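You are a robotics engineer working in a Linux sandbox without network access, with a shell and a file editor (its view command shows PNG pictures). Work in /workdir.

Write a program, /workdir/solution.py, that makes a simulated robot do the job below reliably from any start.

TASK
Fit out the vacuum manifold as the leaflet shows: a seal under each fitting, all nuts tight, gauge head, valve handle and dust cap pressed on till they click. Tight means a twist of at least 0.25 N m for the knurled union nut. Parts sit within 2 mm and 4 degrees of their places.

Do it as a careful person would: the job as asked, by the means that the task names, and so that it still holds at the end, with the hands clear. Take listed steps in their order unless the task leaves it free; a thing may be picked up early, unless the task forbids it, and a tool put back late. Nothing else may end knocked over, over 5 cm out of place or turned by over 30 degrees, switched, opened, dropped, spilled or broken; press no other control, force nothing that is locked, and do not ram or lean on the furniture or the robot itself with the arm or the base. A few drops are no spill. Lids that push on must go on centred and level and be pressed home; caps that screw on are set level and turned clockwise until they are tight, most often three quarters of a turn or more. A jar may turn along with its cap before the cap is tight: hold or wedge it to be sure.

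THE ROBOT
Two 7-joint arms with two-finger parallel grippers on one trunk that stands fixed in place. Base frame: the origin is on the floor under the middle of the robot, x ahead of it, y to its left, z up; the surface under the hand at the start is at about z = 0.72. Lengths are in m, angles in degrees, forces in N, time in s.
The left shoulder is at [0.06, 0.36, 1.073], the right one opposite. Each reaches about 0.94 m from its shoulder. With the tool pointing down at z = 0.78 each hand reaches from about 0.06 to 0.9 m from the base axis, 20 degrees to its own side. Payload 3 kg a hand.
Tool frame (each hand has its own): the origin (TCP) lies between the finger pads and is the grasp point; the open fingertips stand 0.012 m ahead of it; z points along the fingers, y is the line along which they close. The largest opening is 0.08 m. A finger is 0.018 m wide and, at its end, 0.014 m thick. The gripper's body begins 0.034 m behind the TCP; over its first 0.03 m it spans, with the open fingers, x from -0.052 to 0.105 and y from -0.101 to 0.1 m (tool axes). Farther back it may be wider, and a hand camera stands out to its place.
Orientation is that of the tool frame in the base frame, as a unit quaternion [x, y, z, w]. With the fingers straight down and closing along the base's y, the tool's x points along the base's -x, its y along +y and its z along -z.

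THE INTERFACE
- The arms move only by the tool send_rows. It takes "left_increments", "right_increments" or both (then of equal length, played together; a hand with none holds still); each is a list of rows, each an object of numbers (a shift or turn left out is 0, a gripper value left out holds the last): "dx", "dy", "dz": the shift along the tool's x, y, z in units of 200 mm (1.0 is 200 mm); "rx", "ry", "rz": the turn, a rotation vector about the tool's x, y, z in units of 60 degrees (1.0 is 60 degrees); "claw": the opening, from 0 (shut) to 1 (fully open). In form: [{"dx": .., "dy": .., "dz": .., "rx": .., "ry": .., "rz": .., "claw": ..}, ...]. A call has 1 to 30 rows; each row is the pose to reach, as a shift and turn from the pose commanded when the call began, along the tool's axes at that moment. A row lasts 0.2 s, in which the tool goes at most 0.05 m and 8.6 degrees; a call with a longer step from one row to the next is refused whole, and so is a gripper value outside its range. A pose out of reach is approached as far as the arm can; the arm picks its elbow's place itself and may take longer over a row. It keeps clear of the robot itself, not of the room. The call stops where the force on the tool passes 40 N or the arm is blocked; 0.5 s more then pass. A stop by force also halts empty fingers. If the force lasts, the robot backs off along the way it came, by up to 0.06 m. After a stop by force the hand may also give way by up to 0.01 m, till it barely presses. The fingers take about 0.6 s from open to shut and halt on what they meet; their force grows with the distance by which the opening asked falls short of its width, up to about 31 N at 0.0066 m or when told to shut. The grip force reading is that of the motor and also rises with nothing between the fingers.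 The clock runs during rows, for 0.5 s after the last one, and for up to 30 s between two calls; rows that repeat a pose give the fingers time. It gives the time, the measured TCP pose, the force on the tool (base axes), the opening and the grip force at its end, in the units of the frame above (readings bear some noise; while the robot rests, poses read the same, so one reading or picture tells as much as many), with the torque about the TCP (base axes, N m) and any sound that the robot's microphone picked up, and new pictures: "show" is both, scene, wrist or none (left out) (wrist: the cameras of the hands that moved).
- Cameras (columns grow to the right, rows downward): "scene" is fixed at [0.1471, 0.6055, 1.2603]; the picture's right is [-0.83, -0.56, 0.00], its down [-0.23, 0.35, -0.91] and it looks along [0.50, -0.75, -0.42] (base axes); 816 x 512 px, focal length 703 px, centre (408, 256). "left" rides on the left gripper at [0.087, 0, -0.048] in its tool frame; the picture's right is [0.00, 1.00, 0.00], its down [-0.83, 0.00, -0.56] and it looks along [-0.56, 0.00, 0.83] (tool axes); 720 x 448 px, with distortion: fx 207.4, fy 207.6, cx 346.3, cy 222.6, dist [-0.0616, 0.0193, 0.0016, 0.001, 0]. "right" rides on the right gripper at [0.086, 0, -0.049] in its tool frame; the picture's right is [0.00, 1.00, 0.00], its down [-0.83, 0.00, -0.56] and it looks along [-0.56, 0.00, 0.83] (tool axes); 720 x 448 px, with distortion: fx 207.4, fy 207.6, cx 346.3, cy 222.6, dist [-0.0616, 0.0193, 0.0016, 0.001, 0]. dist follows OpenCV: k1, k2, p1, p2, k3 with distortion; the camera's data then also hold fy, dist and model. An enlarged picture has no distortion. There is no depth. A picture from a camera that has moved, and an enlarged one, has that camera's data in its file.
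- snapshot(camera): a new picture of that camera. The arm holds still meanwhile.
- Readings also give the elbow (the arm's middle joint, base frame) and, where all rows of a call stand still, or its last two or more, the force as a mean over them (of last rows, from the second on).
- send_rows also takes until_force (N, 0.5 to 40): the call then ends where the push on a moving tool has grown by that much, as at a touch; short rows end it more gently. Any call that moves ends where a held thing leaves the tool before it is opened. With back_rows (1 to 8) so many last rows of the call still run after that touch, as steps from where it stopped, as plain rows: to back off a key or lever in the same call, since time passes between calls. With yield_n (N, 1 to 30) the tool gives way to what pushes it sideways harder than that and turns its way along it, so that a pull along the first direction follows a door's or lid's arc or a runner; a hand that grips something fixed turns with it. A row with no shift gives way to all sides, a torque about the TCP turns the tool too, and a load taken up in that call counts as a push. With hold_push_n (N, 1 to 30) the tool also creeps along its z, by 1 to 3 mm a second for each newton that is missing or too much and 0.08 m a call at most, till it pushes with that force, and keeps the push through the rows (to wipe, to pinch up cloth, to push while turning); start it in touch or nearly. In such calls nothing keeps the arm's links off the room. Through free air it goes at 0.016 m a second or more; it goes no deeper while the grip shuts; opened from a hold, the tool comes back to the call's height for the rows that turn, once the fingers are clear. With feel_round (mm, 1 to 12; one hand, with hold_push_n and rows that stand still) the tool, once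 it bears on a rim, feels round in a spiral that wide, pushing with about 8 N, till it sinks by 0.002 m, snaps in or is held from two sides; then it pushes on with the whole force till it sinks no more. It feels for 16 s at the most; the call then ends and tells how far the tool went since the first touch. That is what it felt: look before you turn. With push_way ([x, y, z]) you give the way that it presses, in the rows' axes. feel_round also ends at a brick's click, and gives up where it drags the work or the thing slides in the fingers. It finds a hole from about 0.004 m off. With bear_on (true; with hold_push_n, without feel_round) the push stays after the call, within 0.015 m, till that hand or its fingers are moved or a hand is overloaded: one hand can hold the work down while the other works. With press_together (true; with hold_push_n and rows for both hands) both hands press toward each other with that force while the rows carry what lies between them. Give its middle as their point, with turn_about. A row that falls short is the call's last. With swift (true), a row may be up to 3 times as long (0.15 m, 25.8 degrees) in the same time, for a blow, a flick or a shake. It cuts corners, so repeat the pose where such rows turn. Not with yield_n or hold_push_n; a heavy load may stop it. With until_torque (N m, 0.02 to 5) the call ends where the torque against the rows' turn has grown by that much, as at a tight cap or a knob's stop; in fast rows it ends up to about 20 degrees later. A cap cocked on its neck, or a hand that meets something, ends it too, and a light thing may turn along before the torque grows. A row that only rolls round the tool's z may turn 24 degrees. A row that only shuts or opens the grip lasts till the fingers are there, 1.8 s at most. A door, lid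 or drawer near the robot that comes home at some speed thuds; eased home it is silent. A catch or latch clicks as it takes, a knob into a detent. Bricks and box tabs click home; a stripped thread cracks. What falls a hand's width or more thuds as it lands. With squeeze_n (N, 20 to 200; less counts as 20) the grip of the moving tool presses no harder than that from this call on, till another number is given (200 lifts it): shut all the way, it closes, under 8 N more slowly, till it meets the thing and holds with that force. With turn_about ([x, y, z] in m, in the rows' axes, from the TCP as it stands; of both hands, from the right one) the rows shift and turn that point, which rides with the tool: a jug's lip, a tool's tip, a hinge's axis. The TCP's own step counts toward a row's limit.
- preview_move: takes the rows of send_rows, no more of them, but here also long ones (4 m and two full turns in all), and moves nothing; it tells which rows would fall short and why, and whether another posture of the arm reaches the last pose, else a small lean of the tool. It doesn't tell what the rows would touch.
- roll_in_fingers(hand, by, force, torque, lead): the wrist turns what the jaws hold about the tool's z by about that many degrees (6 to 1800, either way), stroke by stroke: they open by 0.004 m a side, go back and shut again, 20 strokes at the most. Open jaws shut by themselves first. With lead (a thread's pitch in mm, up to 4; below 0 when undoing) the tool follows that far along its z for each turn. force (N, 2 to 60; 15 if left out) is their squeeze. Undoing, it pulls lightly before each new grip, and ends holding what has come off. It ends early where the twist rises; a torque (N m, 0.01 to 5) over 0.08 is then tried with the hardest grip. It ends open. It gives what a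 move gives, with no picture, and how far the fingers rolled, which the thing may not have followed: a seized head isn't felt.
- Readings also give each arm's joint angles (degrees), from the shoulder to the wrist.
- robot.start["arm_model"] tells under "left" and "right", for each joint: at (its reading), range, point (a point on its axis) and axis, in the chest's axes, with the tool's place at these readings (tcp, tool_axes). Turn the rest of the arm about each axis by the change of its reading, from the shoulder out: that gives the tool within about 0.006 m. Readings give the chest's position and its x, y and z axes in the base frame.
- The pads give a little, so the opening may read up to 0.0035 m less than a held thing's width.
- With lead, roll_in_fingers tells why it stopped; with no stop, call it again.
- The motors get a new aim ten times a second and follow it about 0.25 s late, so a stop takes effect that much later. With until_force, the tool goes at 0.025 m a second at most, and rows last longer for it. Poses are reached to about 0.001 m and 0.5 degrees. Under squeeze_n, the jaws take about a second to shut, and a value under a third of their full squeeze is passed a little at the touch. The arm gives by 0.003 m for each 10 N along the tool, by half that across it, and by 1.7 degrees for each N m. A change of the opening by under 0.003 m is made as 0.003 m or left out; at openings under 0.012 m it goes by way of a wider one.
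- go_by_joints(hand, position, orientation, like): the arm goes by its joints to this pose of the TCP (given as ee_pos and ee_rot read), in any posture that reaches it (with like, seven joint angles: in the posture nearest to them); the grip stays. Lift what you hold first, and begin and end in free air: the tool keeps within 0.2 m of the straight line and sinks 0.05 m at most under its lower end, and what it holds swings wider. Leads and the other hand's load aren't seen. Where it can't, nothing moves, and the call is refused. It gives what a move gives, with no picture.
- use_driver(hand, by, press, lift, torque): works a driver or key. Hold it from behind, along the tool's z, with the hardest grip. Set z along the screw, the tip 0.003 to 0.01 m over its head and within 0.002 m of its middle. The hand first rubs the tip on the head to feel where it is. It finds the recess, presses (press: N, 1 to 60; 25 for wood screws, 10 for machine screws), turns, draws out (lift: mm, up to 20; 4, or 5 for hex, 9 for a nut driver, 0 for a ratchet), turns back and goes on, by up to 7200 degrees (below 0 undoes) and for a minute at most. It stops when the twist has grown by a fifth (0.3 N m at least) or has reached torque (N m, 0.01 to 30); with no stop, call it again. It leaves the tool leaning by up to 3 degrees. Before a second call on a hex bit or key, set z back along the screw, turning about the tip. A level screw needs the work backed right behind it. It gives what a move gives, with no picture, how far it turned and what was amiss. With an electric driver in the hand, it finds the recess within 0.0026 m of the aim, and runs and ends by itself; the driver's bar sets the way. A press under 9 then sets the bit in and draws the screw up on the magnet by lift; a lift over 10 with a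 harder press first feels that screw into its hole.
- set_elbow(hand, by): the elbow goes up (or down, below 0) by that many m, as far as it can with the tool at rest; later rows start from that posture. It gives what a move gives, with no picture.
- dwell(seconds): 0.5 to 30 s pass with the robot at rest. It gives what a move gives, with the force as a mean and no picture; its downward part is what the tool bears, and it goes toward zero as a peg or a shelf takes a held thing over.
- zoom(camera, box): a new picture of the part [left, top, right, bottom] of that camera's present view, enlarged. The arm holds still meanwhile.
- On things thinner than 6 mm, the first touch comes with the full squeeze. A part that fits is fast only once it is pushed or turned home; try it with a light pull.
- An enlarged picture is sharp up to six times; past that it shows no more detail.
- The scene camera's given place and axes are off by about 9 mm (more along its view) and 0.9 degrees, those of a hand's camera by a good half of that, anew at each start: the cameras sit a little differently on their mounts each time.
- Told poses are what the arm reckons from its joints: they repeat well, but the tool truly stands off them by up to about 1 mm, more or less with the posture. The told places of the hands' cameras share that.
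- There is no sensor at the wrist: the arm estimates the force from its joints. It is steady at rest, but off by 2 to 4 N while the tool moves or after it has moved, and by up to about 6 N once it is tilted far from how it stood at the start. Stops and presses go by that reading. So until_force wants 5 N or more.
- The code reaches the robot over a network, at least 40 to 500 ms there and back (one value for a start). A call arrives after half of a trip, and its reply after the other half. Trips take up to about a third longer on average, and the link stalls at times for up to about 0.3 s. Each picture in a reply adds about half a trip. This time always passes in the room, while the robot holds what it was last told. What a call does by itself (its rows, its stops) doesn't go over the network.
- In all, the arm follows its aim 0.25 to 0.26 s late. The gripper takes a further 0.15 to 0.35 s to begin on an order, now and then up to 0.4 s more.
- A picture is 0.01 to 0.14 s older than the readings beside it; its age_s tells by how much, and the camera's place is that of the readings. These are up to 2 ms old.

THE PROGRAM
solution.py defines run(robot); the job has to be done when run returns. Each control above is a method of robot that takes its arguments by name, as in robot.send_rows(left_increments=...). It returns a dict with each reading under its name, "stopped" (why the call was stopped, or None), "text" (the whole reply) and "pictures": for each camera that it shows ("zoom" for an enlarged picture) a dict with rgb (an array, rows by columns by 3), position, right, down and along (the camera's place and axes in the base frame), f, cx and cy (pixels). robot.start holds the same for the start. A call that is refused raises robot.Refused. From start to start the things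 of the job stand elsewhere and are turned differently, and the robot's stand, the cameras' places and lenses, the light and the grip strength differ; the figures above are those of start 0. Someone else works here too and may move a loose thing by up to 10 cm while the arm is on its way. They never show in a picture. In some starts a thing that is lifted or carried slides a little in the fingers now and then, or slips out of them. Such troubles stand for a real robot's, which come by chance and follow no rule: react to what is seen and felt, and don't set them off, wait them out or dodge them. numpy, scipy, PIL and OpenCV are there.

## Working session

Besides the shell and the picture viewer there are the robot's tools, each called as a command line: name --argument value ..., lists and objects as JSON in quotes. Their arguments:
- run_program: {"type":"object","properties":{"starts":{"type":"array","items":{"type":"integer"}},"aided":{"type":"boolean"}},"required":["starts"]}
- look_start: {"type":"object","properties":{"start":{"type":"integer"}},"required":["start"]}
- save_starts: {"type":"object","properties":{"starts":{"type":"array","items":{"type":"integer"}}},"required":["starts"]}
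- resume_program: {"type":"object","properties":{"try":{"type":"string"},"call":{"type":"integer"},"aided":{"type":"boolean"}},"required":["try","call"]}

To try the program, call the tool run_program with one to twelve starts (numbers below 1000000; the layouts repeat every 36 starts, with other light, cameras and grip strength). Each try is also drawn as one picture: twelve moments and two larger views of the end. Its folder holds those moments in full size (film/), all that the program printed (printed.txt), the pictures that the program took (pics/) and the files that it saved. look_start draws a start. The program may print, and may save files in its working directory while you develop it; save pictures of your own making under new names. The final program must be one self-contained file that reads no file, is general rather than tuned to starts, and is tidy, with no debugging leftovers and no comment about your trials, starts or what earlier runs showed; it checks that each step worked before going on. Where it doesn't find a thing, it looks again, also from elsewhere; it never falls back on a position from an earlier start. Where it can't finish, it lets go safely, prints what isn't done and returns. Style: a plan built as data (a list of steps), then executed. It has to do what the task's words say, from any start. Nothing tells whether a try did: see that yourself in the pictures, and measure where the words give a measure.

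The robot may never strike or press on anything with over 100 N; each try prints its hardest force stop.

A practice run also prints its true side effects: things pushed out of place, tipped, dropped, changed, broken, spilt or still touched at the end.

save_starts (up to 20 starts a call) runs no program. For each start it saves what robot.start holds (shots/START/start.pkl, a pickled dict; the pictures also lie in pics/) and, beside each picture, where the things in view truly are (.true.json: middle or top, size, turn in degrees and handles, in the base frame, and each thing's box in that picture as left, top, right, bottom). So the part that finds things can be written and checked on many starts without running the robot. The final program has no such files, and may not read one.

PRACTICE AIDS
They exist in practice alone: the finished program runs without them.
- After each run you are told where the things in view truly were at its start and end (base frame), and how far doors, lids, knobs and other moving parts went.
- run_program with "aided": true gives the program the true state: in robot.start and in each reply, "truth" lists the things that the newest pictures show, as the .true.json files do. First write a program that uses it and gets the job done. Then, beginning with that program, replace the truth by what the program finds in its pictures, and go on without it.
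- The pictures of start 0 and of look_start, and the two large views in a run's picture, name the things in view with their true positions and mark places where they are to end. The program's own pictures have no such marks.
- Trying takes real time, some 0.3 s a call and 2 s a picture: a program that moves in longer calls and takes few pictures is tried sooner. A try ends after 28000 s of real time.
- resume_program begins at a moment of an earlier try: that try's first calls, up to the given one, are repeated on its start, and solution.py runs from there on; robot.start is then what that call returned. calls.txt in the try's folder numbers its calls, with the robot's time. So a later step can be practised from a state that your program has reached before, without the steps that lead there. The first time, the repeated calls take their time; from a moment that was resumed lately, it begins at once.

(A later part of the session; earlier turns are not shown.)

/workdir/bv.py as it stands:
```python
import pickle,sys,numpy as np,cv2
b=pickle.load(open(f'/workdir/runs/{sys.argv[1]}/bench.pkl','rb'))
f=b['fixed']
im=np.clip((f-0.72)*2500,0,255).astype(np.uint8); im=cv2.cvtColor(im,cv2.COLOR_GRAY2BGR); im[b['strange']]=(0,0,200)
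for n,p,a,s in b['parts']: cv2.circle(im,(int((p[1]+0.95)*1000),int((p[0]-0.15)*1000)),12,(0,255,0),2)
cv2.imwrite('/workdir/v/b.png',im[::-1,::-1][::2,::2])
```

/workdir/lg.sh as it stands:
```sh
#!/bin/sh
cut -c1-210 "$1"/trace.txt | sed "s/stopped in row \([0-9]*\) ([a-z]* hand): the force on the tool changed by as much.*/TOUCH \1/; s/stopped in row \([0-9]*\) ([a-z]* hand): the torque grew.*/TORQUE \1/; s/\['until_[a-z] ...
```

run_program --starts '[102,80,106,32,33,35,36,37,38,39,41,48]' --aided true

```text
start 102: the program ran to its end; ended at 1183 s after 726 calls; force stops 0; side effects: none; picture: runs/027_start102/film.png
truly, at the start (base frame, m): centring seal middle [0.69, -0.034, 0.726], turned -170.0 degrees; sensor tube middle [0.642, 0.038, 0.747], turned 29.0 degrees; centring seal middle [0.721, 0.223, 0.726], turned 115.0 degrees; brass vent valve middle [0.601, -0.032, 0.744], turned -169.0 degrees; centring seal middle [0.529, 0.169, 0.726], turned 166.0 degrees; copper hose barb middle [0.717, 0.133, 0.747], turned -41.0 degrees; centring seal middle [0.83, -0.331, 0.726], turned -87.0 degrees; blue blanking stub middle [0.624, -0.1, 0.737], turned -98.0 degrees; knurled union nut middle [0.483, -0.017, 0.731], turned 66.0 degrees; knurled union nut middle [0.566, -0.188, 0.731], turned -175.0 degrees; knurled union nut middle [0.701, -0.409, 0.731], turned 109.0 degrees; knurled union nut middle [0.692, -0.299, 0.731], turned -111.0 degrees; green gauge head middle [0.801, -0.417, 0.742], turned -134.0 degrees; black valve handle middle [0.798, 0.085, 0.727], turned -108.0 degrees; red dust cap middle [0.859, 0.039, 0.73], turned 108.0 degrees
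truly, at the end (base frame, m): centring seal middle [0.775, -0.189, 0.798], turned 151.0 degrees; sensor tube middle [0.776, -0.033, 0.827], turned 134.0 degrees; centring seal middle [0.775, -0.033, 0.798], turned -123.0 degrees; brass vent valve middle [0.776, -0.111, 0.824], turned 173.0 degrees; centring seal middle [0.775, -0.111, 0.798], turned 148.0 degrees; copper hose barb middle [0.776, -0.189, 0.827], turned 114.0 degrees; blue blanking stub middle [0.775, -0.267, 0.817], turned -100.0 degrees; knurled union nut middle [0.775, -0.033, 0.799], turned -133.0 degrees; knurled union nut middle [0.775, -0.111, 0.799], turned -3.0 degrees; knurled union nut middle [0.775, -0.267, 0.799], turned -51.0 degrees; knurled union nut middle [0.775, -0.189, 0.799], turned 35.0 degrees; green gauge head middle [0.776, -0.033, 0.862], turned -134.0 degrees; black valve handle middle [0.776, -0.111, 0.844], turned -18.0 degrees; red dust cap middle [0.776, -0.189, 0.849], turned 98.0 degrees; black grooved roller middle [0.655, 0.47, 0.74], turned -90.0 degrees; black grooved roller middle [0.655, 0.414, 0.74], turned -90.0 degrees
270 set sensor tube GAUGE: sensor tube slipped out of right hand.
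327 set sensor tube GAUGE: sensor tube lies otherwise than it seemed.
1124 set dust cap PUMP: dust cap lies otherwise than it seemed.
1183 The manifold is fitted out.

start 80: the program ran to its end; ended at 1192 s after 472 calls; force stops 0; side effects: none; picture: runs/027_start80/film.png
truly, at the start (base frame, m): centring seal middle [0.828, 0.235, 0.726], turned 107.0 degrees; sensor tube middle [0.677, -0.18, 0.747], turned -7.0 degrees; centring seal middle [0.6, -0.292, 0.726], turned 77.0 degrees; brass vent valve middle [0.744, -0.528, 0.744], turned 55.0 degrees; centring seal middle [0.896, -0.11, 0.726], turned 169.0 degrees; copper hose barb middle [0.7, 0.185, 0.747], turned 1.0 degrees; centring seal middle [0.735, -0.217, 0.726], turned 98.0 degrees; blue blanking stub middle [0.512, -0.396, 0.737], turned 85.0 degrees; knurled union nut middle [0.728, -0.049, 0.731], turned -81.0 degrees; knurled union nut middle [0.766, -0.405, 0.731], turned -7.0 degrees; knurled union nut middle [0.689, -0.405, 0.731], turned 169.0 degrees; knurled union nut middle [0.839, -0.444, 0.731], turned -16.0 degrees; green gauge head middle [0.695, -0.289, 0.742], turned 103.0 degrees; black valve handle middle [0.645, 0.035, 0.727], turned -48.0 degrees; red dust cap middle [0.692, 0.241, 0.73], turned -45.0 degrees; black grooved roller middle [0.705, 0.302, 0.74], turned -90.0 degrees
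truly, at the end (base frame, m): centring seal middle [0.825, -0.032, 0.798], turned 106.0 degrees; sensor tube middle [0.602, -0.137, 0.732], turned -93.0 degrees; centring seal middle [0.825, -0.189, 0.798], turned 72.0 degrees; brass vent valve middle [0.744, -0.528, 0.744], turned 55.0 degrees; centring seal middle [0.896, -0.11, 0.726], turned 169.0 degrees; copper hose barb middle [0.7, 0.185, 0.747], turned 1.0 degrees; centring seal middle [0.825, -0.111, 0.798], turned 98.0 degrees; blue blanking stub middle [0.512, -0.396, 0.737], turned 85.0 degrees; knurled union nut middle [0.682, -0.053, 0.731], turned -81.0 degrees; knurled union nut middle [0.766, -0.405, 0.731], turned -7.0 degrees; knurled union nut middle [0.689, -0.405, 0.731], turned 169.0 degrees; knurled union nut middle [0.839, -0.444, 0.731], turned -16.0 degrees; green gauge head middle [0.695, -0.289, 0.742], turned 103.0 degrees; black valve handle middle [0.645, 0.035, 0.727], turned -48.0 degrees; red dust cap middle [0.692, 0.241, 0.73], turned -45.0 degrees
115 set seal GAUGE: seal is not where it was.
285 set seal SPARE: sensor tube slipped out of right hand.
474 set seal SPARE: no hand gets at seal.
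508 set seal SPARE: no hand gets at seal.
635 set seal SPARE: no hand gets at seal.
746 set seal SPARE: no seal is to be seen.
808 set seal SPARE: no hand gets at seal.
846 set seal SPARE: no hand gets at seal.
981 set seal SPARE: no hand gets at seal.
1088 set seal SPARE: no seal is to be seen.
1148 set seal SPARE: no hand gets at seal.
1171 set seal SPARE: no hand gets at seal.
1192 Not done: set seal SPARE; set sensor tube GAUGE; set vent valve VENT; set hose barb PUMP; set blanking stub SPARE; set union nut GAUGE; tighten union nut GAUGE; set union nut VENT; tighten union nut VENT; set union nut PUMP; tighten union nut PUMP; set union nut SPARE; tighten union nut SPARE; set gauge head GAUGE; press home gauge head GAUGE; set valve handle VENT; press home valve handle VENT; set dust cap PUMP; press home dust cap PUMP.

start 106: the program ran to its end; ended at 1312 s after 783 calls; force stops 0; side effects: none; picture: runs/027_start106/film.png
truly, at the start (base frame, m): centring seal middle [0.722, 0.011, 0.726], turned -83.0 degrees; sensor tube middle [0.738, -0.079, 0.747], turned 148.0 degrees; centring seal middle [0.7, 0.118, 0.726], turned -158.0 degrees; brass vent valve middle [0.65, -0.173, 0.744], turned 9.0 degrees; centring seal middle [0.762, 0.2, 0.726], turned 146.0 degrees; copper hose barb middle [0.568, -0.085, 0.747], turned 92.0 degrees; centring seal middle [0.671, 0.191, 0.726], turned -82.0 degrees; blue blanking stub middle [0.739, -0.443, 0.737], turned 76.0 degrees; knurled union nut middle [0.714, -0.252, 0.731], turned -114.0 degrees; knurled union nut middle [0.599, 0.012, 0.731], turned 175.0 degrees; knurled union nut middle [0.589, -0.285, 0.731], turned 27.0 degrees; knurled union nut middle [0.894, -0.557, 0.731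], turned 178.0 degrees; green gauge head middle [0.904, -0.159, 0.742], turned -84.0 degrees; black valve handle middle [0.866, 0.092, 0.727], turned 9.0 degrees; red dust cap middle [0.706, -0.127, 0.73], turned -2.0 degrees; black grooved roller middle [0.705, 0.302, 0.74], turned -90.0 degrees
truly, at the end (base frame, m): centring seal middle [0.825, -0.266, 0.798], turned -65.0 degrees; sensor tube middle [0.826, -0.033, 0.827], turned 168.0 degrees; centring seal middle [0.825, -0.189, 0.798], turned -118.0 degrees; brass vent valve middle [0.825, -0.111, 0.824], turned 20.0 degrees; centring seal middle [0.825, -0.111, 0.798], turned 94.0 degrees; copper hose barb middle [0.825, -0.188, 0.827], turned 145.0 degrees; centring seal middle [0.825, -0.033, 0.798], turned -93.0 degrees; blue blanking stub middle [0.825, -0.266, 0.817], turned 78.0 degrees; knurled union nut middle [0.825, -0.111, 0.799], turned 83.0 degrees; knurled union nut middle [0.825, -0.033, 0.799], turned -15.0 degrees; knurled union nut middle [0.825, -0.189, 0.799], turned 152.0 degrees; knurled union nut middle [0.825, -0.267, 0.799], turned -81.0 degrees; green gauge head middle [0.826, -0.033, 0.862], turned -63.0 degrees; black valve handle middle [0.825, -0.111, 0.844], turned 68.0 degrees; red dust cap middle [0.825, -0.188, 0.848], turned -1.0 degrees
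438 set blanking stub SPARE: blanking stub slipped out of right hand.
1312 The manifold is fitted out.

start 32: the program ran to its end; ended at 942 s after 672 calls; force stops 0; side effects: none; picture: runs/027_start32/film.png
truly, at the start (base frame, m): centring seal middle [0.529, -0.119, 0.726], turned -170.0 degrees; sensor tube middle [0.483, 0.167, 0.747], turned -93.0 degrees; centring seal middle [0.712, 0.236, 0.726], turned 19.0 degrees; brass vent valve middle [0.567, -0.179, 0.744], turned -147.0 degrees; centring seal middle [0.793, 0.063, 0.726], turned 180.0 degrees; copper hose barb middle [0.426, -0.101, 0.747], turned -69.0 degrees; centring seal middle [0.652, -0.154, 0.726], turned 111.0 degrees; blue blanking stub middle [0.835, -0.367, 0.737], turned 122.0 degrees; knurled union nut middle [0.598, -0.253, 0.731], turned 95.0 degrees; knurled union nut middle [0.765, -0.382, 0.731], turned -161.0 degrees; knurled union nut middle [0.577, -0.022, 0.731], turned -59.0 degrees; knurled union nut middle [0.469, -0.214, 0.731], turned 14.0 degrees; green gauge head middle [0.688, -0.44, 0.742], turned 163.0 degrees; black valve handle middle [0.501, 0.018, 0.727], turned 114.0 degrees; red dust cap middle [0.637, 0.084, 0.73], turned -7.0 degrees; black grooved roller middle [0.605, 0.302, 0.74], turned -90.0 degrees
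truly, at the end (base frame, m): centring seal middle [0.725, -0.189, 0.798], turned -171.0 degrees; sensor tube middle [0.725, -0.033, 0.827], turned 135.0 degrees; centring seal middle [0.725, -0.033, 0.798], turned -90.0 degrees; brass vent valve middle [0.725, -0.111, 0.824], turned -146.0 degrees; centring seal middle [0.725, -0.111, 0.798], turned 130.0 degrees; copper hose barb middle [0.726, -0.188, 0.827], turned -69.0 degrees; centring seal middle [0.725, -0.267, 0.798], turned 109.0 degrees; blue blanking stub middle [0.725, -0.267, 0.817], turned 123.0 degrees; knurled union nut middle [0.725, -0.189, 0.799], turned -168.0 degrees; knurled union nut middle [0.725, -0.267, 0.799], turned 55.0 degrees; knurled union nut middle [0.725, -0.033, 0.799], turned 101.0 degrees; knurled union nut middle [0.725, -0.111, 0.799], turned -148.0 degrees; green gauge head middle [0.725, -0.033, 0.862], turned 164.0 degrees; black valve handle middle [0.725, -0.111, 0.844], turned 154.0 degrees; red dust cap middle [0.726, -0.188, 0.848], turned -8.0 degrees; black grooved roller middle [0.605, 0.47, 0.74], turned -90.0 degrees
103 set seal GAUGE: seal is not where it was.
942 The manifold is fitted out.

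start 33: the program ran to its end; ended at 1330 s after 741 calls; force stops 0; side effects: none; picture: runs/027_start33/film.png
truly, at the start (base frame, m): centring seal middle [0.521, -0.219, 0.726], turned 2.0 degrees; sensor tube middle [0.631, -0.219, 0.747], turned -146.0 degrees; centring seal middle [0.809, -0.104, 0.726], turned 179.0 degrees; brass vent valve middle [0.481, -0.348, 0.744], turned 111.0 degrees; centring seal middle [0.627, -0.133, 0.726], turned -136.0 degrees; copper hose barb middle [0.429, 0.035, 0.747], turned -98.0 degrees; centring seal middle [0.777, 0.052, 0.726], turned -114.0 degrees; blue blanking stub middle [0.686, -0.628, 0.737], turned -8.0 degrees; knurled union nut middle [0.623, -0.485, 0.731], turned -32.0 degrees; knurled union nut middle [0.453, -0.207, 0.731], turned 66.0 degrees; knurled union nut middle [0.773, -0.53, 0.731], turned -58.0 degrees; knurled union nut middle [0.497, -0.45, 0.731], turned 45.0 degrees; green gauge head middle [0.559, -0.286, 0.742], turned 103.0 degrees; black valve handle middle [0.509, -0.116, 0.727], turned 148.0 degrees; red dust cap middle [0.772, 0.137, 0.73], turned 117.0 degrees; black grooved roller middle [0.605, 0.252, 0.74], turned -90.0 degrees
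truly, at the end (base frame, m): centring seal middle [0.725, -0.317, 0.798], turned 12.0 degrees; sensor tube middle [0.726, -0.082, 0.827], turned 142.0 degrees; centring seal middle [0.726, -0.161, 0.798], turned 167.0 degrees; brass vent valve middle [0.726, -0.161, 0.824], turned 11.0 degrees; centring seal middle [0.725, -0.238, 0.798], turned 2.0 degrees; copper hose barb middle [0.725, -0.238, 0.827], turned -177.0 degrees; centring seal middle [0.726, -0.082, 0.798], turned 30.0 degrees; blue blanking stub middle [0.726, -0.318, 0.817], turned -7.0 degrees; knurled union nut middle [0.725, -0.239, 0.799], turned 87.0 degrees; knurled union nut middle [0.725, -0.161, 0.799], turned -103.0 degrees; knurled union nut middle [0.725, -0.317, 0.799], turned 63.0 degrees; knurled union nut middle [0.725, -0.083, 0.799], turned 165.0 degrees; green gauge head middle [0.726, -0.082, 0.862], turned 103.0 degrees; black valve handle middle [0.726, -0.161, 0.844], turned -172.0 degrees; red dust cap middle [0.726, -0.238, 0.849], turned 139.0 degrees; black grooved roller middle [0.605, 0.42, 0.74], turned -90.0 degrees
176 set seal VENT: seal has shifted too far in fingers.
340 set vent valve VENT: vent valve slipped out of right hand.
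422 set vent valve VENT: vent valve lies otherwise than it seemed.
440 set vent valve VENT: vent valve slipped out of right hand.
573 set union nut GAUGE: union nut slipped out of right hand.
854 set union nut PUMP: union nut slipped out of right hand.
1330 The manifold is fitted out.

start 35: the program ran to its end; ended at 1090 s after 620 calls; force stops 2, the hardest at 40 N; side effects: none; picture: runs/027_start35/film.png
truly, at the start (base frame, m): centring seal middle [0.536, 0.168, 0.726], turned 18.0 degrees; sensor tube middle [0.605, 0.076, 0.747], turned 48.0 degrees; centring seal middle [0.52, -0.112, 0.726], turned -115.0 degrees; brass vent valve middle [0.474, -0.185, 0.744], turned -42.0 degrees; centring seal middle [0.782, 0.149, 0.726], turned 12.0 degrees; copper hose barb middle [0.552, -0.003, 0.747], turned 92.0 degrees; centring seal middle [0.414, -0.007, 0.726], turned 55.0 degrees; blue blanking stub middle [0.537, -0.358, 0.737], turned -114.0 degrees; knurled union nut middle [0.575, -0.211, 0.731], turned -27.0 degrees; knurled union nut middle [0.37, -0.301, 0.731], turned 64.0 degrees; knurled union nut middle [0.482, -0.272, 0.731], turned 57.0 degrees; knurled union nut middle [0.524, -0.466, 0.731], turned 54.0 degrees; green gauge head middle [0.713, -0.483, 0.742], turned -138.0 degrees; black valve handle middle [0.74, -0.275, 0.727], turned 63.0 degrees; red dust cap middle [0.602, -0.08, 0.73], turned -59.0 degrees; black grooved roller middle [0.555, 0.252, 0.74], turned -90.0 degrees
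truly, at the end (base frame, m): centring seal middle [0.675, -0.083, 0.798], turned -15.0 degrees; sensor tube middle [0.676, -0.082, 0.827], turned 164.0 degrees; centring seal middle [0.675, -0.317, 0.798], turned -125.0 degrees; brass vent valve middle [0.675, -0.16, 0.824], turned -46.0 degrees; centring seal middle [0.675, -0.16, 0.798], turned -20.0 degrees; copper hose barb middle [0.675, -0.238, 0.827], turned 84.0 degrees; centring seal middle [0.675, -0.238, 0.798], turned 167.0 degrees; blue blanking stub middle [0.675, -0.317, 0.817], turned -114.0 degrees; knurled union nut middle [0.675, -0.083, 0.799], turned 92.0 degrees; knurled union nut middle [0.675, -0.239, 0.799], turned 63.0 degrees; knurled union nut middle [0.675, -0.161, 0.799], turned -116.0 degrees; knurled union nut middle [0.675, -0.317, 0.799], turned -109.0 degrees; green gauge head middle [0.676, -0.082, 0.862], turned -138.0 degrees; black valve handle middle [0.675, -0.16, 0.844], turned 83.0 degrees; red dust cap middle [0.675, -0.238, 0.848], turned -59.0 degrees; black grooved roller middle [0.555, 0.42, 0.74], turned -90.0 degrees
1090 The manifold is fitted out.

start 36: the program ran to its end; ended at 1162 s after 774 calls; force stops 0; side effects: none; picture: runs/027_start36/film.png
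truly, at the start (base frame, m): centring seal middle [0.75, 0.109, 0.726], turned -126.0 degrees; sensor tube middle [0.672, 0.011, 0.747], turned -148.0 degrees; centring seal middle [0.754, 0.241, 0.726], turned -31.0 degrees; brass vent valve middle [0.786, -0.4, 0.744], turned -115.0 degrees; centring seal middle [0.842, 0.157, 0.726], turned -38.0 degrees; copper hose barb middle [0.808, 0.066, 0.747], turned -21.0 degrees; centring seal middle [0.667, -0.057, 0.726], turned 20.0 degrees; blue blanking stub middle [0.657, -0.145, 0.737], turned -22.0 degrees; knurled union nut middle [0.631, 0.084, 0.731], turned 172.0 degrees; knurled union nut middle [0.607, -0.375, 0.731], turned 98.0 degrees; knurled union nut middle [0.891, -0.488, 0.731], turned -152.0 degrees; knurled union nut middle [0.656, -0.251, 0.731], turned 33.0 degrees; green gauge head middle [0.548, -0.238, 0.742], turned 153.0 degrees; black valve handle middle [0.596, -0.014, 0.727], turned -156.0 degrees; red dust cap middle [0.462, -0.085, 0.73], turned 134.0 degrees; black grooved roller middle [0.655, 0.302, 0.74], turned -90.0 degrees
truly, at the end (base frame, m): centring seal middle [0.775, -0.033, 0.798], turned -85.0 degrees; sensor tube middle [0.774, -0.032, 0.827], turned 40.0 degrees; centring seal middle [0.775, -0.267, 0.798], turned 17.0 degrees; brass vent valve middle [0.775, -0.111, 0.824], turned -161.0 degrees; centring seal middle [0.775, -0.111, 0.798], turned -61.0 degrees; copper hose barb middle [0.775, -0.188, 0.827], turned -51.0 degrees; centring seal middle [0.775, -0.188, 0.798], turned -16.0 degrees; blue blanking stub middle [0.775, -0.267, 0.817], turned -23.0 degrees; knurled union nut middle [0.775, -0.033, 0.799], turned -72.0 degrees; knurled union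 nut middle [0.775, -0.189, 0.799], turned -146.0 degrees; knurled union nut middle [0.775, -0.267, 0.799], turned 37.0 degrees; knurled union nut middle [0.775, -0.111, 0.799], turned -148.0 degrees; green gauge head middle [0.774, -0.032, 0.862], turned 172.0 degrees; black valve handle middle [0.775, -0.111, 0.844], turned -116.0 degrees; red dust cap middle [0.775, -0.188, 0.849], turned 133.0 degrees; black grooved roller middle [0.655, 0.47, 0.74], turned -90.0 degrees
132 set seal GAUGE: seal has shifted too far in fingers.
166 set seal GAUGE: seal has shifted too far in fingers.
196 set seal GAUGE: seal has shifted too far in fingers.
281 set seal PUMP: seal slipped out of right hand.
315 set seal SPARE: seal lies otherwise than it seemed.
433 set hose barb PUMP: hose barb slipped out of left hand.
496 set hose barb PUMP: hose barb lies otherwise than it seemed.
1162 The manifold is fitted out.

start 37: the program ran to its end; ended at 1170 s after 663 calls; force stops 0; side effects: none; picture: runs/027_start37/film.png
truly, at the start (base frame, m): centring seal middle [0.573, 0.058, 0.726], turned -8.0 degrees; sensor tube middle [0.801, 0.232, 0.747], turned -178.0 degrees; centring seal middle [0.584, -0.037, 0.726], turned -81.0 degrees; brass vent valve middle [0.75, -0.09, 0.744], turned -177.0 degrees; centring seal middle [0.613, 0.12, 0.726], turned -118.0 degrees; copper hose barb middle [0.659, 0.179, 0.747], turned -111.0 degrees; centring seal middle [0.505, -0.174, 0.726], turned 77.0 degrees; blue blanking stub middle [0.746, -0.19, 0.737], turned -89.0 degrees; knurled union nut middle [0.717, -0.467, 0.731], turned -61.0 degrees; knurled union nut middle [0.535, -0.466, 0.731], turned -3.0 degrees; knurled union nut middle [0.557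, -0.285, 0.731], turned -84.0 degrees; knurled union nut middle [0.589, -0.391, 0.731], turned -41.0 degrees; green gauge head middle [0.681, -0.342, 0.742], turned 82.0 degrees; black valve handle middle [0.833, 0.085, 0.727], turned -153.0 degrees; red dust cap middle [0.574, 0.179, 0.73], turned 27.0 degrees; black grooved roller middle [0.555, 0.302, 0.74], turned -90.0 degrees
truly, at the end (base frame, m): centring seal middle [0.675, -0.111, 0.798], turned -15.0 degrees; sensor tube middle [0.675, -0.033, 0.827], turned 67.0 degrees; centring seal middle [0.675, -0.189, 0.798], turned -115.0 degrees; brass vent valve middle [0.676, -0.111, 0.824], turned 171.0 degrees; centring seal middle [0.675, -0.033, 0.798], turned 148.0 degrees; copper hose barb middle [0.676, -0.189, 0.827], turned -6.0 degrees; centring seal middle [0.675, -0.267, 0.798], turned 78.0 degrees; blue blanking stub middle [0.675, -0.267, 0.817], turned -90.0 degrees; knurled union nut middle [0.675, -0.267, 0.799], turned 137.0 degrees; knurled union nut middle [0.675, -0.189, 0.799], turned 142.0 degrees; knurled union nut middle [0.675, -0.033, 0.799], turned 63.0 degrees; knurled union nut middle [0.675, -0.111, 0.799], turned 110.0 degrees; green gauge head middle [0.675, -0.033, 0.862], turned 131.0 degrees; black valve handle middle [0.676, -0.111, 0.844], turned -102.0 degrees; red dust cap middle [0.676, -0.189, 0.848], turned -13.0 degrees; black grooved roller middle [0.555, 0.47, 0.74], turned -90.0 degrees
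300 set sensor tube GAUGE: sensor tube is not where it was.
1170 The manifold is fitted out.

start 38: the program ran to its end; ended at 958 s after 599 calls; force stops 0; side effects: none; picture: runs/027_start38/film.png
truly, at the start (base frame, m): centring seal middle [0.566, 0.222, 0.726], turned -114.0 degrees; sensor tube middle [0.544, 0.07, 0.747], turned 101.0 degrees; centring seal middle [0.718, 0.221, 0.726], turned -19.0 degrees; brass vent valve middle [0.537, -0.34, 0.744], turned 117.0 degrees; centring seal middle [0.573, -0.101, 0.726], turned 4.0 degrees; copper hose barb middle [0.802, 0.095, 0.747], turned -47.0 degrees; centring seal middle [0.705, 0.159, 0.726], turned 105.0 degrees; blue blanking stub middle [0.608, -0.311, 0.737], turned 145.0 degrees; knurled union nut middle [0.6, -0.025, 0.731], turned -80.0 degrees; knurled union nut middle [0.493, -0.242, 0.731], turned -91.0 degrees; knurled union nut middle [0.442, -0.131, 0.731], turned 176.0 degrees; knurled union nut middle [0.47, -0.382, 0.731], turned -78.0 degrees; green gauge head middle [0.696, -0.453, 0.742], turned -14.0 degrees; black valve handle middle [0.506, -0.08, 0.727], turned -1.0 degrees; red dust cap middle [0.407, 0.098, 0.73], turned 48.0 degrees; black grooved roller middle [0.555, 0.302, 0.74], turned -90.0 degrees
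truly, at the end (base frame, m): centring seal middle [0.676, -0.111, 0.798], turned -5.0 degrees; sensor tube middle [0.676, -0.033, 0.827], turned -138.0 degrees; centring seal middle [0.675, -0.033, 0.798], turned 26.0 degrees; brass vent valve middle [0.675, -0.111, 0.824], turned 113.0 degrees; centring seal middle [0.675, -0.267, 0.798], turned 1.0 degrees; copper hose barb middle [0.676, -0.189, 0.827], turned 112.0 degrees; centring seal middle [0.675, -0.189, 0.798], turned 137.0 degrees; blue blanking stub middle [0.675, -0.267, 0.817], turned 154.0 degrees; knurled union nut middle [0.675, -0.033, 0.799], turned 65.0 degrees; knurled union nut middle [0.675, -0.189, 0.799], turned 60.0 degrees; knurled union nut middle [0.675, -0.111, 0.799], turned -35.0 degrees; knurled union nut middle [0.675, -0.267, 0.799], turned 123.0 degrees; green gauge head middle [0.676, -0.033, 0.862], turned -13.0 degrees; black valve handle middle [0.675, -0.111, 0.844], turned 41.0 degrees; red dust cap middle [0.676, -0.189, 0.848], turned 18.0 degrees; black grooved roller middle [0.555, 0.47, 0.74], turned -90.0 degrees
958 The manifold is fitted out.

start 39: the program ran to its end; ended at 1181 s after 641 calls; force stops 0; side effects: none; picture: runs/027_start39/film.png
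truly, at the start (base frame, m): centring seal middle [0.818, 0.073, 0.726], turned 160.0 degrees; sensor tube middle [0.616, -0.169, 0.747], turned 11.0 degrees; centring seal middle [0.602, -0.24, 0.726], turned 121.0 degrees; brass vent valve middle [0.644, -0.312, 0.744], turned -167.0 degrees; centring seal middle [0.539, 0.094, 0.726], turned -7.0 degrees; copper hose barb middle [0.623, 0.062, 0.747], turned -54.0 degrees; centring seal middle [0.56, -0.424, 0.726], turned 124.0 degrees; blue blanking stub middle [0.682, -0.229, 0.737], turned 54.0 degrees; knurled union nut middle [0.758, -0.521, 0.731], turned 70.0 degrees; knurled union nut middle [0.644, -0.404, 0.731], turned 79.0 degrees; knurled union nut middle [0.591, -0.51, 0.731], turned 17.0 degrees; knurled union nut middle [0.886, -0.572, 0.731], turned 127.0 degrees; green gauge head middle [0.657, -0.577, 0.742], turned 1.0 degrees; black valve handle middle [0.567, -0.014, 0.727], turned 62.0 degrees; red dust cap middle [0.707, 0.149, 0.73], turned 162.0 degrees; black grooved roller middle [0.655, 0.202, 0.74], turned -90.0 degrees
truly, at the end (base frame, m): centring seal middle [0.775, -0.211, 0.798], turned 80.0 degrees; sensor tube middle [0.775, -0.133, 0.827], turned -59.0 degrees; centring seal middle [0.775, -0.288, 0.798], turned -86.0 degrees; brass vent valve middle [0.776, -0.211, 0.824], turned 175.0 degrees; centring seal middle [0.775, -0.133, 0.798], turned -22.0 degrees; copper hose barb middle [0.776, -0.288, 0.827], turned -119.0 degrees; centring seal middle [0.775, -0.366, 0.798], turned 124.0 degrees; blue blanking stub middle [0.775, -0.366, 0.817], turned 54.0 degrees; knurled union nut middle [0.775, -0.289, 0.799], turned -126.0 degrees; knurled union nut middle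 [0.775, -0.133, 0.799], turned -142.0 degrees; knurled union nut middle [0.775, -0.211, 0.799], turned -177.0 degrees; knurled union nut middle [0.775, -0.367, 0.799], turned -45.0 degrees; green gauge head middle [0.775, -0.133, 0.862], turned 1.0 degrees; black valve handle middle [0.776, -0.211, 0.844], turned 102.0 degrees; red dust cap middle [0.776, -0.288, 0.848], turned 81.0 degrees; black grooved roller middle [0.655, 0.37, 0.74], turned -90.0 degrees
178 set seal VENT: seal is not where it was.
1181 The manifold is fitted out.

start 41: the program ran to its end; ended at 1210 s after 643 calls; force stops 0; side effects: none; picture: runs/027_start41/film.png
truly, at the start (base frame, m): centring seal middle [0.648, 0.144, 0.726], turned 135.0 degrees; sensor tube middle [0.488, -0.211, 0.747], turned -28.0 degrees; centring seal middle [0.582, 0.12, 0.726], turned -95.0 degrees; brass vent valve middle [0.547, -0.228, 0.744], turned 36.0 degrees; centring seal middle [0.578, 0.064, 0.726], turned 102.0 degrees; copper hose barb middle [0.601, -0.144, 0.747], turned 163.0 degrees; centring seal middle [0.758, 0.174, 0.726], turned -90.0 degrees; blue blanking stub middle [0.511, -0.143, 0.737], turned -175.0 degrees; knurled union nut middle [0.359, -0.098, 0.731], turned -67.0 degrees; knurled union nut middle [0.599, -0.394, 0.731], turned 20.0 degrees; knurled union nut middle [0.42, -0.209, 0.731], turned -12.0 degrees; knurled union nut middle [0.436, -0.503, 0.731], turned 73.0 degrees; green gauge head middle [0.761, -0.467, 0.742], turned -62.0 degrees; black valve handle middle [0.666, 0.064, 0.727], turned 5.0 degrees; red dust cap middle [0.554, -0.044, 0.73], turned 107.0 degrees; black grooved roller middle [0.555, 0.302, 0.74], turned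 -90.0 degrees
truly, at the end (base frame, m): centring seal middle [0.675, -0.033, 0.798], turned 116.0 degrees; sensor tube middle [0.675, -0.033, 0.827], turned -112.0 degrees; centring seal middle [0.676, -0.189, 0.798], turned 130.0 degrees; brass vent valve middle [0.676, -0.111, 0.824], turned 29.0 degrees; centring seal middle [0.675, -0.267, 0.798], turned 115.0 degrees; copper hose barb middle [0.676, -0.189, 0.827], turned -103.0 degrees; centring seal middle [0.675, -0.111, 0.798], turned -88.0 degrees; blue blanking stub middle [0.675, -0.267, 0.817], turned -174.0 degrees; knurled union nut middle [0.675, -0.033, 0.799], turned -146.0 degrees; knurled union nut middle [0.675, -0.189, 0.799], turned 178.0 degrees; knurled union nut middle [0.675, -0.111, 0.799], turned 139.0 degrees; knurled union nut middle [0.675, -0.267, 0.799], turned -85.0 degrees; green gauge head middle [0.675, -0.033, 0.862], turned -62.0 degrees; black valve handle middle [0.676, -0.111, 0.844], turned -36.0 degrees; red dust cap middle [0.676, -0.189, 0.848], turned 107.0 degrees; black grooved roller middle [0.555, 0.47, 0.74], turned -90.0 degrees
125 set seal GAUGE: seal is not where it was.
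1210 The manifold is fitted out.

start 48: the program ran to its end; ended at 1181 s after 668 calls; force stops 1, the hardest at 40 N; side effects: none; picture: runs/027_start48/film.png
truly, at the start (base frame, m): centring seal middle [0.648, 0.026, 0.726], turned -114.0 degrees; sensor tube middle [0.738, -0.088, 0.747], turned 170.0 degrees; centring seal middle [0.646, 0.096, 0.726], turned -73.0 degrees; brass vent valve middle [0.464, -0.32, 0.744], turned -111.0 degrees; centring seal middle [0.723, 0.09, 0.726], turned -159.0 degrees; copper hose barb middle [0.412, 0.127, 0.747], turned 96.0 degrees; centring seal middle [0.553, 0.128, 0.726], turned 77.0 degrees; blue blanking stub middle [0.468, -0.415, 0.737], turned 84.0 degrees; knurled union nut middle [0.578, -0.143, 0.731], turned -35.0 degrees; knurled union nut middle [0.429, -0.089, 0.731], turned 164.0 degrees; knurled union nut middle [0.556, -0.362, 0.731], turned -134.0 degrees; knurled union nut middle [0.641, -0.48, 0.731], turned 16.0 degrees; green gauge head middle [0.45, -0.223, 0.742], turned 27.0 degrees; black valve handle middle [0.47, 0.055, 0.727], turned -11.0 degrees; red dust cap middle [0.523, 0.055, 0.73], turned -67.0 degrees; black grooved roller middle [0.555, 0.302, 0.74], turned -90.0 degrees
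truly, at the end (base frame, m): centring seal middle [0.675, -0.267, 0.798], turned 156.0 degrees; sensor tube middle [0.675, -0.032, 0.827], turned 154.0 degrees; centring seal middle [0.675, -0.111, 0.798], turned -102.0 degrees; brass vent valve middle [0.676, -0.111, 0.824], turned -126.0 degrees; centring seal middle [0.675, -0.032, 0.798], turned -25.0 degrees; copper hose barb middle [0.676, -0.189, 0.827], turned 143.0 degrees; centring seal middle [0.675, -0.189, 0.798], turned -52.0 degrees; blue blanking stub middle [0.675, -0.267, 0.817], turned 84.0 degrees; knurled union nut middle [0.675, -0.111, 0.799], turned 90.0 degrees; knurled union nut middle [0.675, -0.033, 0.799], turned -70.0 degrees; knurled union nut middle [0.675, -0.189, 0.799], turned 1.0 degrees; knurled union nut middle [0.675, -0.267, 0.799], turned -146.0 degrees; green gauge head middle [0.675, -0.032, 0.862], turned 27.0 degrees; black valve handle middle [0.676, -0.111, 0.844], turned -51.0 degrees; red dust cap middle [0.676, -0.189, 0.848], turned -77.0 degrees; black grooved roller middle [0.555, 0.47, 0.74], turned -90.0 degrees
140 set seal GAUGE: seal slipped out of left hand.
180 set seal GAUGE: seal slipped out of left hand.
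1181 The manifold is fitted out.
```

```bash
cd /workdir && ./lg.sh runs/027_start80 | grep -v 'preview:\|recheck\|set_elbow\|joints\|wound' | awk '$1>205' | cut -c1-230 | head -70; python3 bv.py 027_start80
```

```text
 205.1 inspect #34 ['0.51', '0.70'] (([598.1, -292.1, 719.2]), 0) err [-1.8 -0.1 -0.8] tilt 0
 208.3 send r n1 z 733.6 yaw 0 e [0.1 0.1 -0.6] f [0.5 -0.9 -0.2] tz -0.06 w 27.8 
 214.9 load #35 0.58 sh 0.87 moved [0.6 0.2 -0.2] turn 0.7 err [-1.9 -0.6 -0.5] tilt 1
 214.9 pile #36 0.52 sh 0.88 [0.2 0. 0. ] seat z 806.2
 220.1 send r n5 z 808.6 yaw -0 e [0.7 -0.1 6.4] f [-0.7 -1.3 0.1] tz 0.06 w 27.8 TOUCH 5
 221.4 send r n1 z 808.4 yaw -0 e [-0.4 0. -0.2] f [0.8 -1.9 -0.8] tz 0.10 w 40.0 
 222.5 confirm #37 0.71 sh 0.96 [0.7 -0.1 -0.4] tilt 0.1 err [-1.2 -0.5 -0.4] tilt 0
 222.5 STEP set the seal on port SPARE call 122
 225.0 carry seal [895.3 -110.4 720. ] ax [0. 0. 1.] NONE call 124
 230.8 carry sensor tube [676. -180.9 720. ] ax [0. 0. 1.] r y0 l0 c0.0 > ASIDE r y0 l0 c1.5 held [0. 0. 3.] call 127
 238.8 inspect #40 ['0.57', '0.70'] (([675.9, -180.1, 719.2]), 0) err [-1. -0.1 -0.8] tilt 0
 245.8 send r n1 z 749.7 yaw 0 e [-0.3 0.1 0.5] f [0.5 -0.4 -0.7] tz -0.02 w 18.4 
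 253.9 send r n16 z 749.7 yaw 0 e [1. 0.3 5.7] f [0.1 -0.7 -0.3] tz 0.02 w 18.4 TOUCH 16
 255.3 send r n1 z 749.4 yaw 0 e [-1.4 0. -0.3] f [0. -2.2 0.2] tz 0.04 w 29.4 
 256.2 carry sensor tube [625. -130. 720.] ax [0. 0. 1.] r y0 l28 c1.1 > r y0 l28 c3.0 held [1.2 0. 16.9] call 141
 278.9 inspect #41 ['0.29', '0.64'] (([624.6, -130.2, 719.2]), 0) err [-1.4 -1.2 -0.8] tilt 0
 282.9 send r n1 z 761.5 yaw 0 e [-0.2 -0.4 -0.2] f [0.5 -0.8 -0.9] tz 0.00 w 17.8 
 285.1 send r n3 z 831.7 yaw 0 e [-1. -1.2 -0.6] f [1.6 -1.3 -0.4] tz -0.24 w 0.0 stopped in row 3 (right hand): the held thing left the tool; the commanded pose is now the measured one 
 285.1 Trying to set the seal on port SPARE: the sensor tube slipped out of the right hand.
 286.5 send r n1 z 831.8 yaw 0 e [-0.2 -0.2 0.1] f [0.6 -0.5 -0.7] tz -0.22 w 10.0 
 286.5 STEP set the seal on port SPARE call 149
 289.3 recognised ['plainly'] 
 298.1 recognised ['plainly'] 
 334.2 recognised ['plainly'] 
 392.7 recognised ['plainly'] 
 392.7 recognised ['upright', 'plainly', 'among_strangers'] 
 392.7 recognised [('sensor tube', ([625.6, -128.5, 736.4]), ([-0.9, -0.4, -0.2]), '0.37', 'err [-1.2 -1.1 -0.5] tilt 101')]
 392.7 searched; missing pic 61
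 430.8 carry seal [895.3 -110.4 720. ] ax [0. 0. 1.] NONE call 197
 430.8 carry sensor tube [625.6 -128.5 736.4] ax [-0.9 -0.4 -0.2] NONE call 197
 447.2 carry union nut [726.5 -49. 720. ] ax [0. 0. 1.] r y0 l0 c0.0 > ASIDE r y0 l0 c1.5 held [0. 0. 3.6] call 200
 454.7 inspect #64 ['0.65', '0.25', '0.66'] (([726.4, -49.4, 720. ]), 0) err [-1.6 -0.4 0.4] tilt 0
 459.9 send r n1 z 735.2 yaw 0 e [-0.4 -0.1 0.2] f [0.7 -1.5 2.1] tz -0.02 w 44.8 
 467.8 send r n16 z 735.1 yaw -0 e [-0.4 0.8 6.1] f [-0.4 -1.8 1.2] tz -0.01 w 44.8 TOUCH 16
 469.0 send r n1 z 735.1 yaw -0 e [0. 0. 0.] f [-0.1 -1.7 0.8] tz -0.02 w 55.9 
 469.9 STEP set the seal on port SPARE call 211
 474.0 carry seal [895.3 -110.4 720. ] ax [0. 0. 1.] NONE call 214
 474.0 carry sensor tube [625.6 -128.5 736.4] ax [-0.9 -0.4 -0.2] NONE call 214
 474.0 Trying to set the seal on port SPARE: no hand gets at the seal.
 474.0 STEP set the seal on port SPARE call 214
 488.7 recognised ['plainly'] 
 495.6 recognised ['plainly'] [('seal', ([893.8, -111.4, 720. ]), ([0., 0., 1.]), '0.66', 'err [-2.2 -1.4 0. ] tilt 0')]
 495.6 searched; missing pic 67
 508.2 carry seal [893.8 -111.4 720. ] ax [0. 0. 1.] NONE call 221
 508.2 carry sensor tube [625.6 -128.5 736.4] ax [-0.9 -0.4 -0.2] NONE call 221
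 508.2 Trying to set the seal on port SPARE: no hand gets at the seal.
 508.2 STEP set the seal on port SPARE call 221
 524.4 recognised ['plainly'] 
 531.2 recognised ['plainly'] 
 567.5 recognised ['plainly'] 
 614.1 recognised ['plainly'] 
 614.1 recognised ['upright', 'plainly', 'among_strangers'] 
 614.1 recognised [('seal', ([893.6, -111.2, 720. ]), ([0., 0., 1.]), '0.48', 'err [-2.4 -1.2 0. ] tilt 0')]
 614.1 searched; missing pic 88
 635.3 carry seal [893.6 -111.2 720. ] ax [0. 0. 1.] NONE call 269
 635.3 carry sensor tube [625.6 -128.5 736.4] ax [-0.9 -0.4 -0.2] NONE call 269
 635.3 Trying to set the seal on port SPARE: no hand gets at the seal.
 635.3 STEP set the seal on port SPARE call 269
 652.4 recognised ['plainly'] 
 659.3 recognised ['plainly'] 
 697.5 recognised ['plainly'] 
 746.1 recognised ['plainly'] 
 746.1 recognised ['upright', 'plainly', 'among_strangers'] 
 746.1 recognised []
 746.1 searched; missing ['seal'] pic 109
 746.1 Trying to set the seal on port SPARE: no seal is to be seen.
 746.1 STEP set the seal on port SPARE call 317
 790.8 recognised ['plainly'] [('seal', ([895.6, -110.2, 720. ]), ([0., 0., 1.]), '0.52', 'err [-0.4 -0.2 0. ] tilt 0')]
 790.8 searched; missing pic 118
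 807.8 carry seal [895.6 -110.2 720. ] ax [0. 0. 1.] NONE call 342
```

View /workdir/v/b.png

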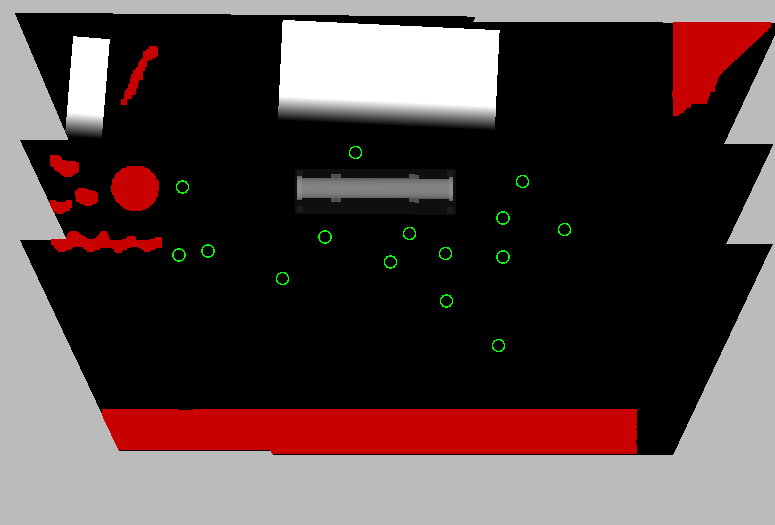

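```bash
cd /workdir && ./lg.sh runs/027_start36 | grep -v 'preview:\|recheck\|set_elbow\|joints\|wound' | awk '$1>100 && $1<345' | cut -c1-200 | head -75
```

```text
 112.0 carry seal [753.8 239.5 720. ] ax [0. 0. 1.] l y-70 l-10 c0.9 > l y-200 l-10 c0.9 held [-3. 0. 9.] call 47
 117.2 inspect #19 ['0.61', '0.70'] (([752.1, 240. , 720. ]), 0) err [-1.9 -1. 0. ] tilt 0
 121.8 send l n1 z 735.1 yaw -70 e [0.3 0.5 -0.3] f [-1.7 -2.7 1.8] tz 0.23 w 27.7 
 131.5 load #20 0.44 sh 0.86 moved [-0.1 1.3 -0.2] turn 0.4 err [-0.3 -1. -0. ] tilt 1
 131.5 pile #21 0.51 sh 0.67 [0.8 1. 0. ] None
 131.5 Trying to set the seal on port GAUGE: the seal has shifted too far in the fingers.
 142.9 send l n16 z 735.4 yaw -0 e [0.2 -0.5 6.5] f [-2.4 -0.2 2.4] tz 0.24 w 27.7 TOUCH 15
 144.2 send l n1 z 735.3 yaw -0 e [0. -0.1 -0.1] f [-2.3 -0.1 2.5] tz 0.25 w 39.7 
 145.0 STEP set the seal on port GAUGE call 66
 150.4 carry seal [841.6 156.1 720. ] ax [0. 0. 1.] l y10 l10 c0.6 > l y-20 l10 c0.4 held [3. 0. 9.] call 70
 154.3 inspect #23 ['0.43', '0.57'] (([840.5, 157. , 719.2]), 0) err [-1.5 0. -0.8] tilt 0
 159.5 send l n1 z 734.4 yaw 10 e [-0.7 0.5 -0.2] f [-1. -1.7 1.1] tz 0.11 w 28.7 
 166.4 load #24 0.48 sh 0.91 moved [-0.5 -1.1 -0.2] turn 0.0 err [-1.2 -0.4 -0.3] tilt 0
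 166.4 pile #25 0.51 sh 0.99 [0.6 1.7 0. ] None
 166.4 Trying to set the seal on port GAUGE: the seal has shifted too far in the fingers.
 174.8 send l n16 z 734.3 yaw -10 e [-0.3 -0.6 5.4] f [-1.6 -2.5 2.1] tz 0.32 w 28.7 TOUCH 16
 175.9 send l n1 z 734.3 yaw -10 e [-0.1 0. 0. ] f [-1.5 -2.7 1.9] tz 0.32 w 39.5 
 176.8 STEP set the seal on port GAUGE call 89
 181.1 recognised ['plainly'] [('sensor tube', ([719.4, 56.5, 720. ]), ([0., 0., 1.]), '0.64', 'err [-1.6 -0.5 0. ] tilt 0')]
 181.1 searched; missing pic 26
 181.1 carry seal [749.7 108.1 720. ] ax [0. 0. 1.] l y-90 l5 c0.4 > l y-40 l5 c0.6 held [-3. 0. 9.] call 93
 187.9 inspect #27 ['0.58', '0.62'] (([749. , 108.7, 720. ]), 0) err [-1. -0.3 0. ] tilt 0
 191.6 send l n1 z 734.7 yaw -90 e [0.5 0.1 -0. ] f [-2.2 -0.6 2.6] tz 0.09 w 27.6 
 196.2 load #28 0.54 sh 0.89 moved [0.9 -1. 0.2] turn 0.4 err [-1.1 0. 0. ] tilt 0
 196.2 pile #29 0.56 sh 0.94 [0.8 1.6 0. ] None
 196.2 Trying to set the seal on port GAUGE: the seal has shifted too far in the fingers.
 204.6 send l n16 z 734.9 yaw -10 e [-0.2 -1. 5.9] f [-1.7 -1.5 1. ] tz 0.20 w 27.6 TOUCH 15
 205.9 send l n1 z 734.9 yaw -10 e [0. 0. 0.] f [-1.7 -1.4 1.3] tz 0.20 w 39.5 
 206.7 STEP set the seal on port GAUGE call 109
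 217.0 carry seal [565. 165. 720.] ax [0. 0. 1.] r y20 l0 c0.1 > r y30 l-0 c0.1 held [0. 0. 9.] call 115
 223.3 inspect #31 ['0.54', '0.62'] (([565.1, 162.9, 720. ]), 0) err [-0.9 -2.1 0. ] tilt 0
 227.2 send r n1 z 735.2 yaw 20 e [0.3 -0.5 0.2] f [0.4 0. -0.4] tz 0.00 w 27.7 
 234.6 load #32 0.51 sh 0.87 moved [-0.8 -0.5 2.9] turn -0.2 err [0.3 -1.6 -0.9] tilt 0
 234.6 pile #33 0.55 sh 0.73 [1.5 0.3 0. ] seat z 810.1
 240.7 send r n5 z 809.7 yaw 30 e [0.6 0.3 3.6] f [-1.6 0.3 7.4] tz 0.01 w 27.6 
 242.1 send r n1 z 809.7 yaw 30 e [0.5 0.4 3.6] f [0.2 1.5 1.1] tz -0.02 w 39.5 
 242.8 confirm #34 0.60 sh 1.00 [1.7 0.8 0.1] tilt 0.1 err [-0.3 -2. 0.1] tilt 0
 242.8 STEP set the seal on port VENT call 136
 246.4 carry seal [500. -5. 720.] ax [0. 0. 1.] r y0 l0 c0.0 > r y0 l-0 c0.0 held [0. 0. 9.] call 139
 250.1 inspect #36 ['0.61', '0.65'] (([500.3, -6.8, 720. ]), 0) err [-0.7 -2.8 0. ] tilt 0
 254.0 send r n1 z 735.4 yaw 0 e [-0. -0.1 0.4] f [-0.4 0.2 0. ] tz -0.06 w 28.7 
 260.5 load #37 0.49 sh 0.89 moved [-0.3 -0.7 -0.2] turn 0.2 err [-1. -1.7 0.4] tilt 1
 260.5 pile #38 0.46 sh 0.83 [0.6 0.1 0. ] seat z 807.2
 265.9 send r n5 z 808.6 yaw 0 e [0.4 0.8 5.4] f [0. 1. 7.5] tz 0.07 w 28.7 
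 267.5 send r n1 z 808.6 yaw 0 e [0.2 1. 5.4] f [0.1 1.1 -0.1] tz 0.00 w 39.7 
 268.5 confirm #39 0.65 sh 0.97 [1.1 0.3 -0.4] tilt 0.2 err [-0.1 -2.5 -0.4] tilt 0
 268.5 STEP set the seal on port PUMP call 158
 271.2 carry seal [665.9 -57.8 720. ] ax [0. 0. 1.] r y0 l0 c0.0 > r y0 l-0 c0.0 held [0. 0. 9.] call 161
 274.8 inspect #41 ['0.57', '0.65'] (([666.2, -58.9, 720. ]), 0) err [-0.8 -1.9 0. ] tilt 0
 278.6 send r n1 z 734.6 yaw 0 e [-0.3 -0.7 -0.4] f [-1.1 1.3 -0.5] tz 0.02 w 28.7 
 280.7 send r n3 z 800.7 yaw -0 e [-0.4 -0.6 -4. ] f [-0.6 0.4 0.1] tz -0.10 w 0.0 stopped in row 3 (right hand): the held thing left the tool; the commanded pose is now the measured one 
 280.7 Trying to set the seal on port PUMP: the seal slipped out of the right hand.
 282.0 send r n1 z 801.0 yaw -0 e [0.1 0. 0.3] f [-0.3 0.4 0. ] tz -0.15 w 10.1 
 282.0 STEP set the seal on port PUMP call 169
 285.7 recognised ['plainly'] [('seal', ([667.6, -60.9, 720. ]), ([0., 0., 1.]), '0.48', 'err [-0.4 -2.9 0. ] tilt 0')]
 285.7 searched; missing pic 42
 289.5 carry seal [667.6 -60.9 720. ] ax [0. 0. 1.] r y0 l0 c0.0 > r y0 l-0 c0.0 held [0. 0. 9.] call 175
 293.1 inspect #44 ['0.64', '0.66'] (([667.4, -60.5, 720. ]), 0) err [-0.6 -2.5 0. ] tilt 0
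 296.1 send r n1 z 735.0 yaw 0 e [0.5 -0.4 0. ] f [0.2 1.4 0.1] tz 0.05 w 27.6 
 302.1 load #45 0.56 sh 0.88 moved [-0.4 -1.1 -0.1] turn 0.7 err [-0.3 -2.4 -0.5] tilt 0
 302.1 pile #46 0.50 sh 0.81 [-0. -0.1 0. ] seat z 806.9
 306.1 send r n5 z 808.8 yaw -0 e [0.5 -0.2 5.9] f [0.6 1.3 1.4] tz -0.02 w 27.6 TOUCH 5
 307.4 send r n1 z 808.7 yaw -0 e [-0.1 0. -0.1] f [0.7 1.2 1. ] tz 0.02 w 39.5 
 308.4 confirm #47 0.66 sh 1.00 [0.5 0. -0.2] tilt 0.3 err [-1.1 -1.8 -0.2] tilt 0
 308.4 STEP set the seal on port SPARE call 191
 311.8 carry seal [565. -110. 720.] ax [0. 0. 1.] r y0 l0 c0.0 > r y0 l-0 c0.0 held [0. 0. 9.] call 194
 315.3 inspect #49 ['0.57', '0.63'] (([564.1, -113.9, 720. ]), 0) err [-0.9 -1.9 0. ] tilt 0
 315.3 Trying to set the seal on port SPARE: the seal lies otherwise than it seemed.
 315.3 STEP set the seal on port SPARE call 196
 319.1 carry seal [564.1 -113.9 720. ] ax [0. 0. 1.] r y20 l0 c0.0 > r y0 l-0 c0.0 held [0. 0. 9.] call 200
 322.7 inspect #51 ['0.51', '0.59'] (([564.2, -114.3, 720. ]), 0) err [-0.8 -2.3 0. ] tilt 0
 325.8 send r n1 z 735.1 yaw 20 e [0.1 -0.7 0.1] f [-0.2 0.4 0.3] tz 0.01 w 28.9 
 332.2 load #52 0.57 sh 0.90 moved [-0.6 -0.9 0.4] turn 0.8 err [-0.9 -2.5 0.3] tilt 0
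 332.2 pile #53 0.56 sh 0.86 [-0.9 -0. 0. ] seat z 807.5
 338.5 send r n5 z 808.6 yaw 0 e [-0. 0.2 5.1] f [-0.5 1.1 0.8] tz 0.08 w 28.9 TOUCH 5
```

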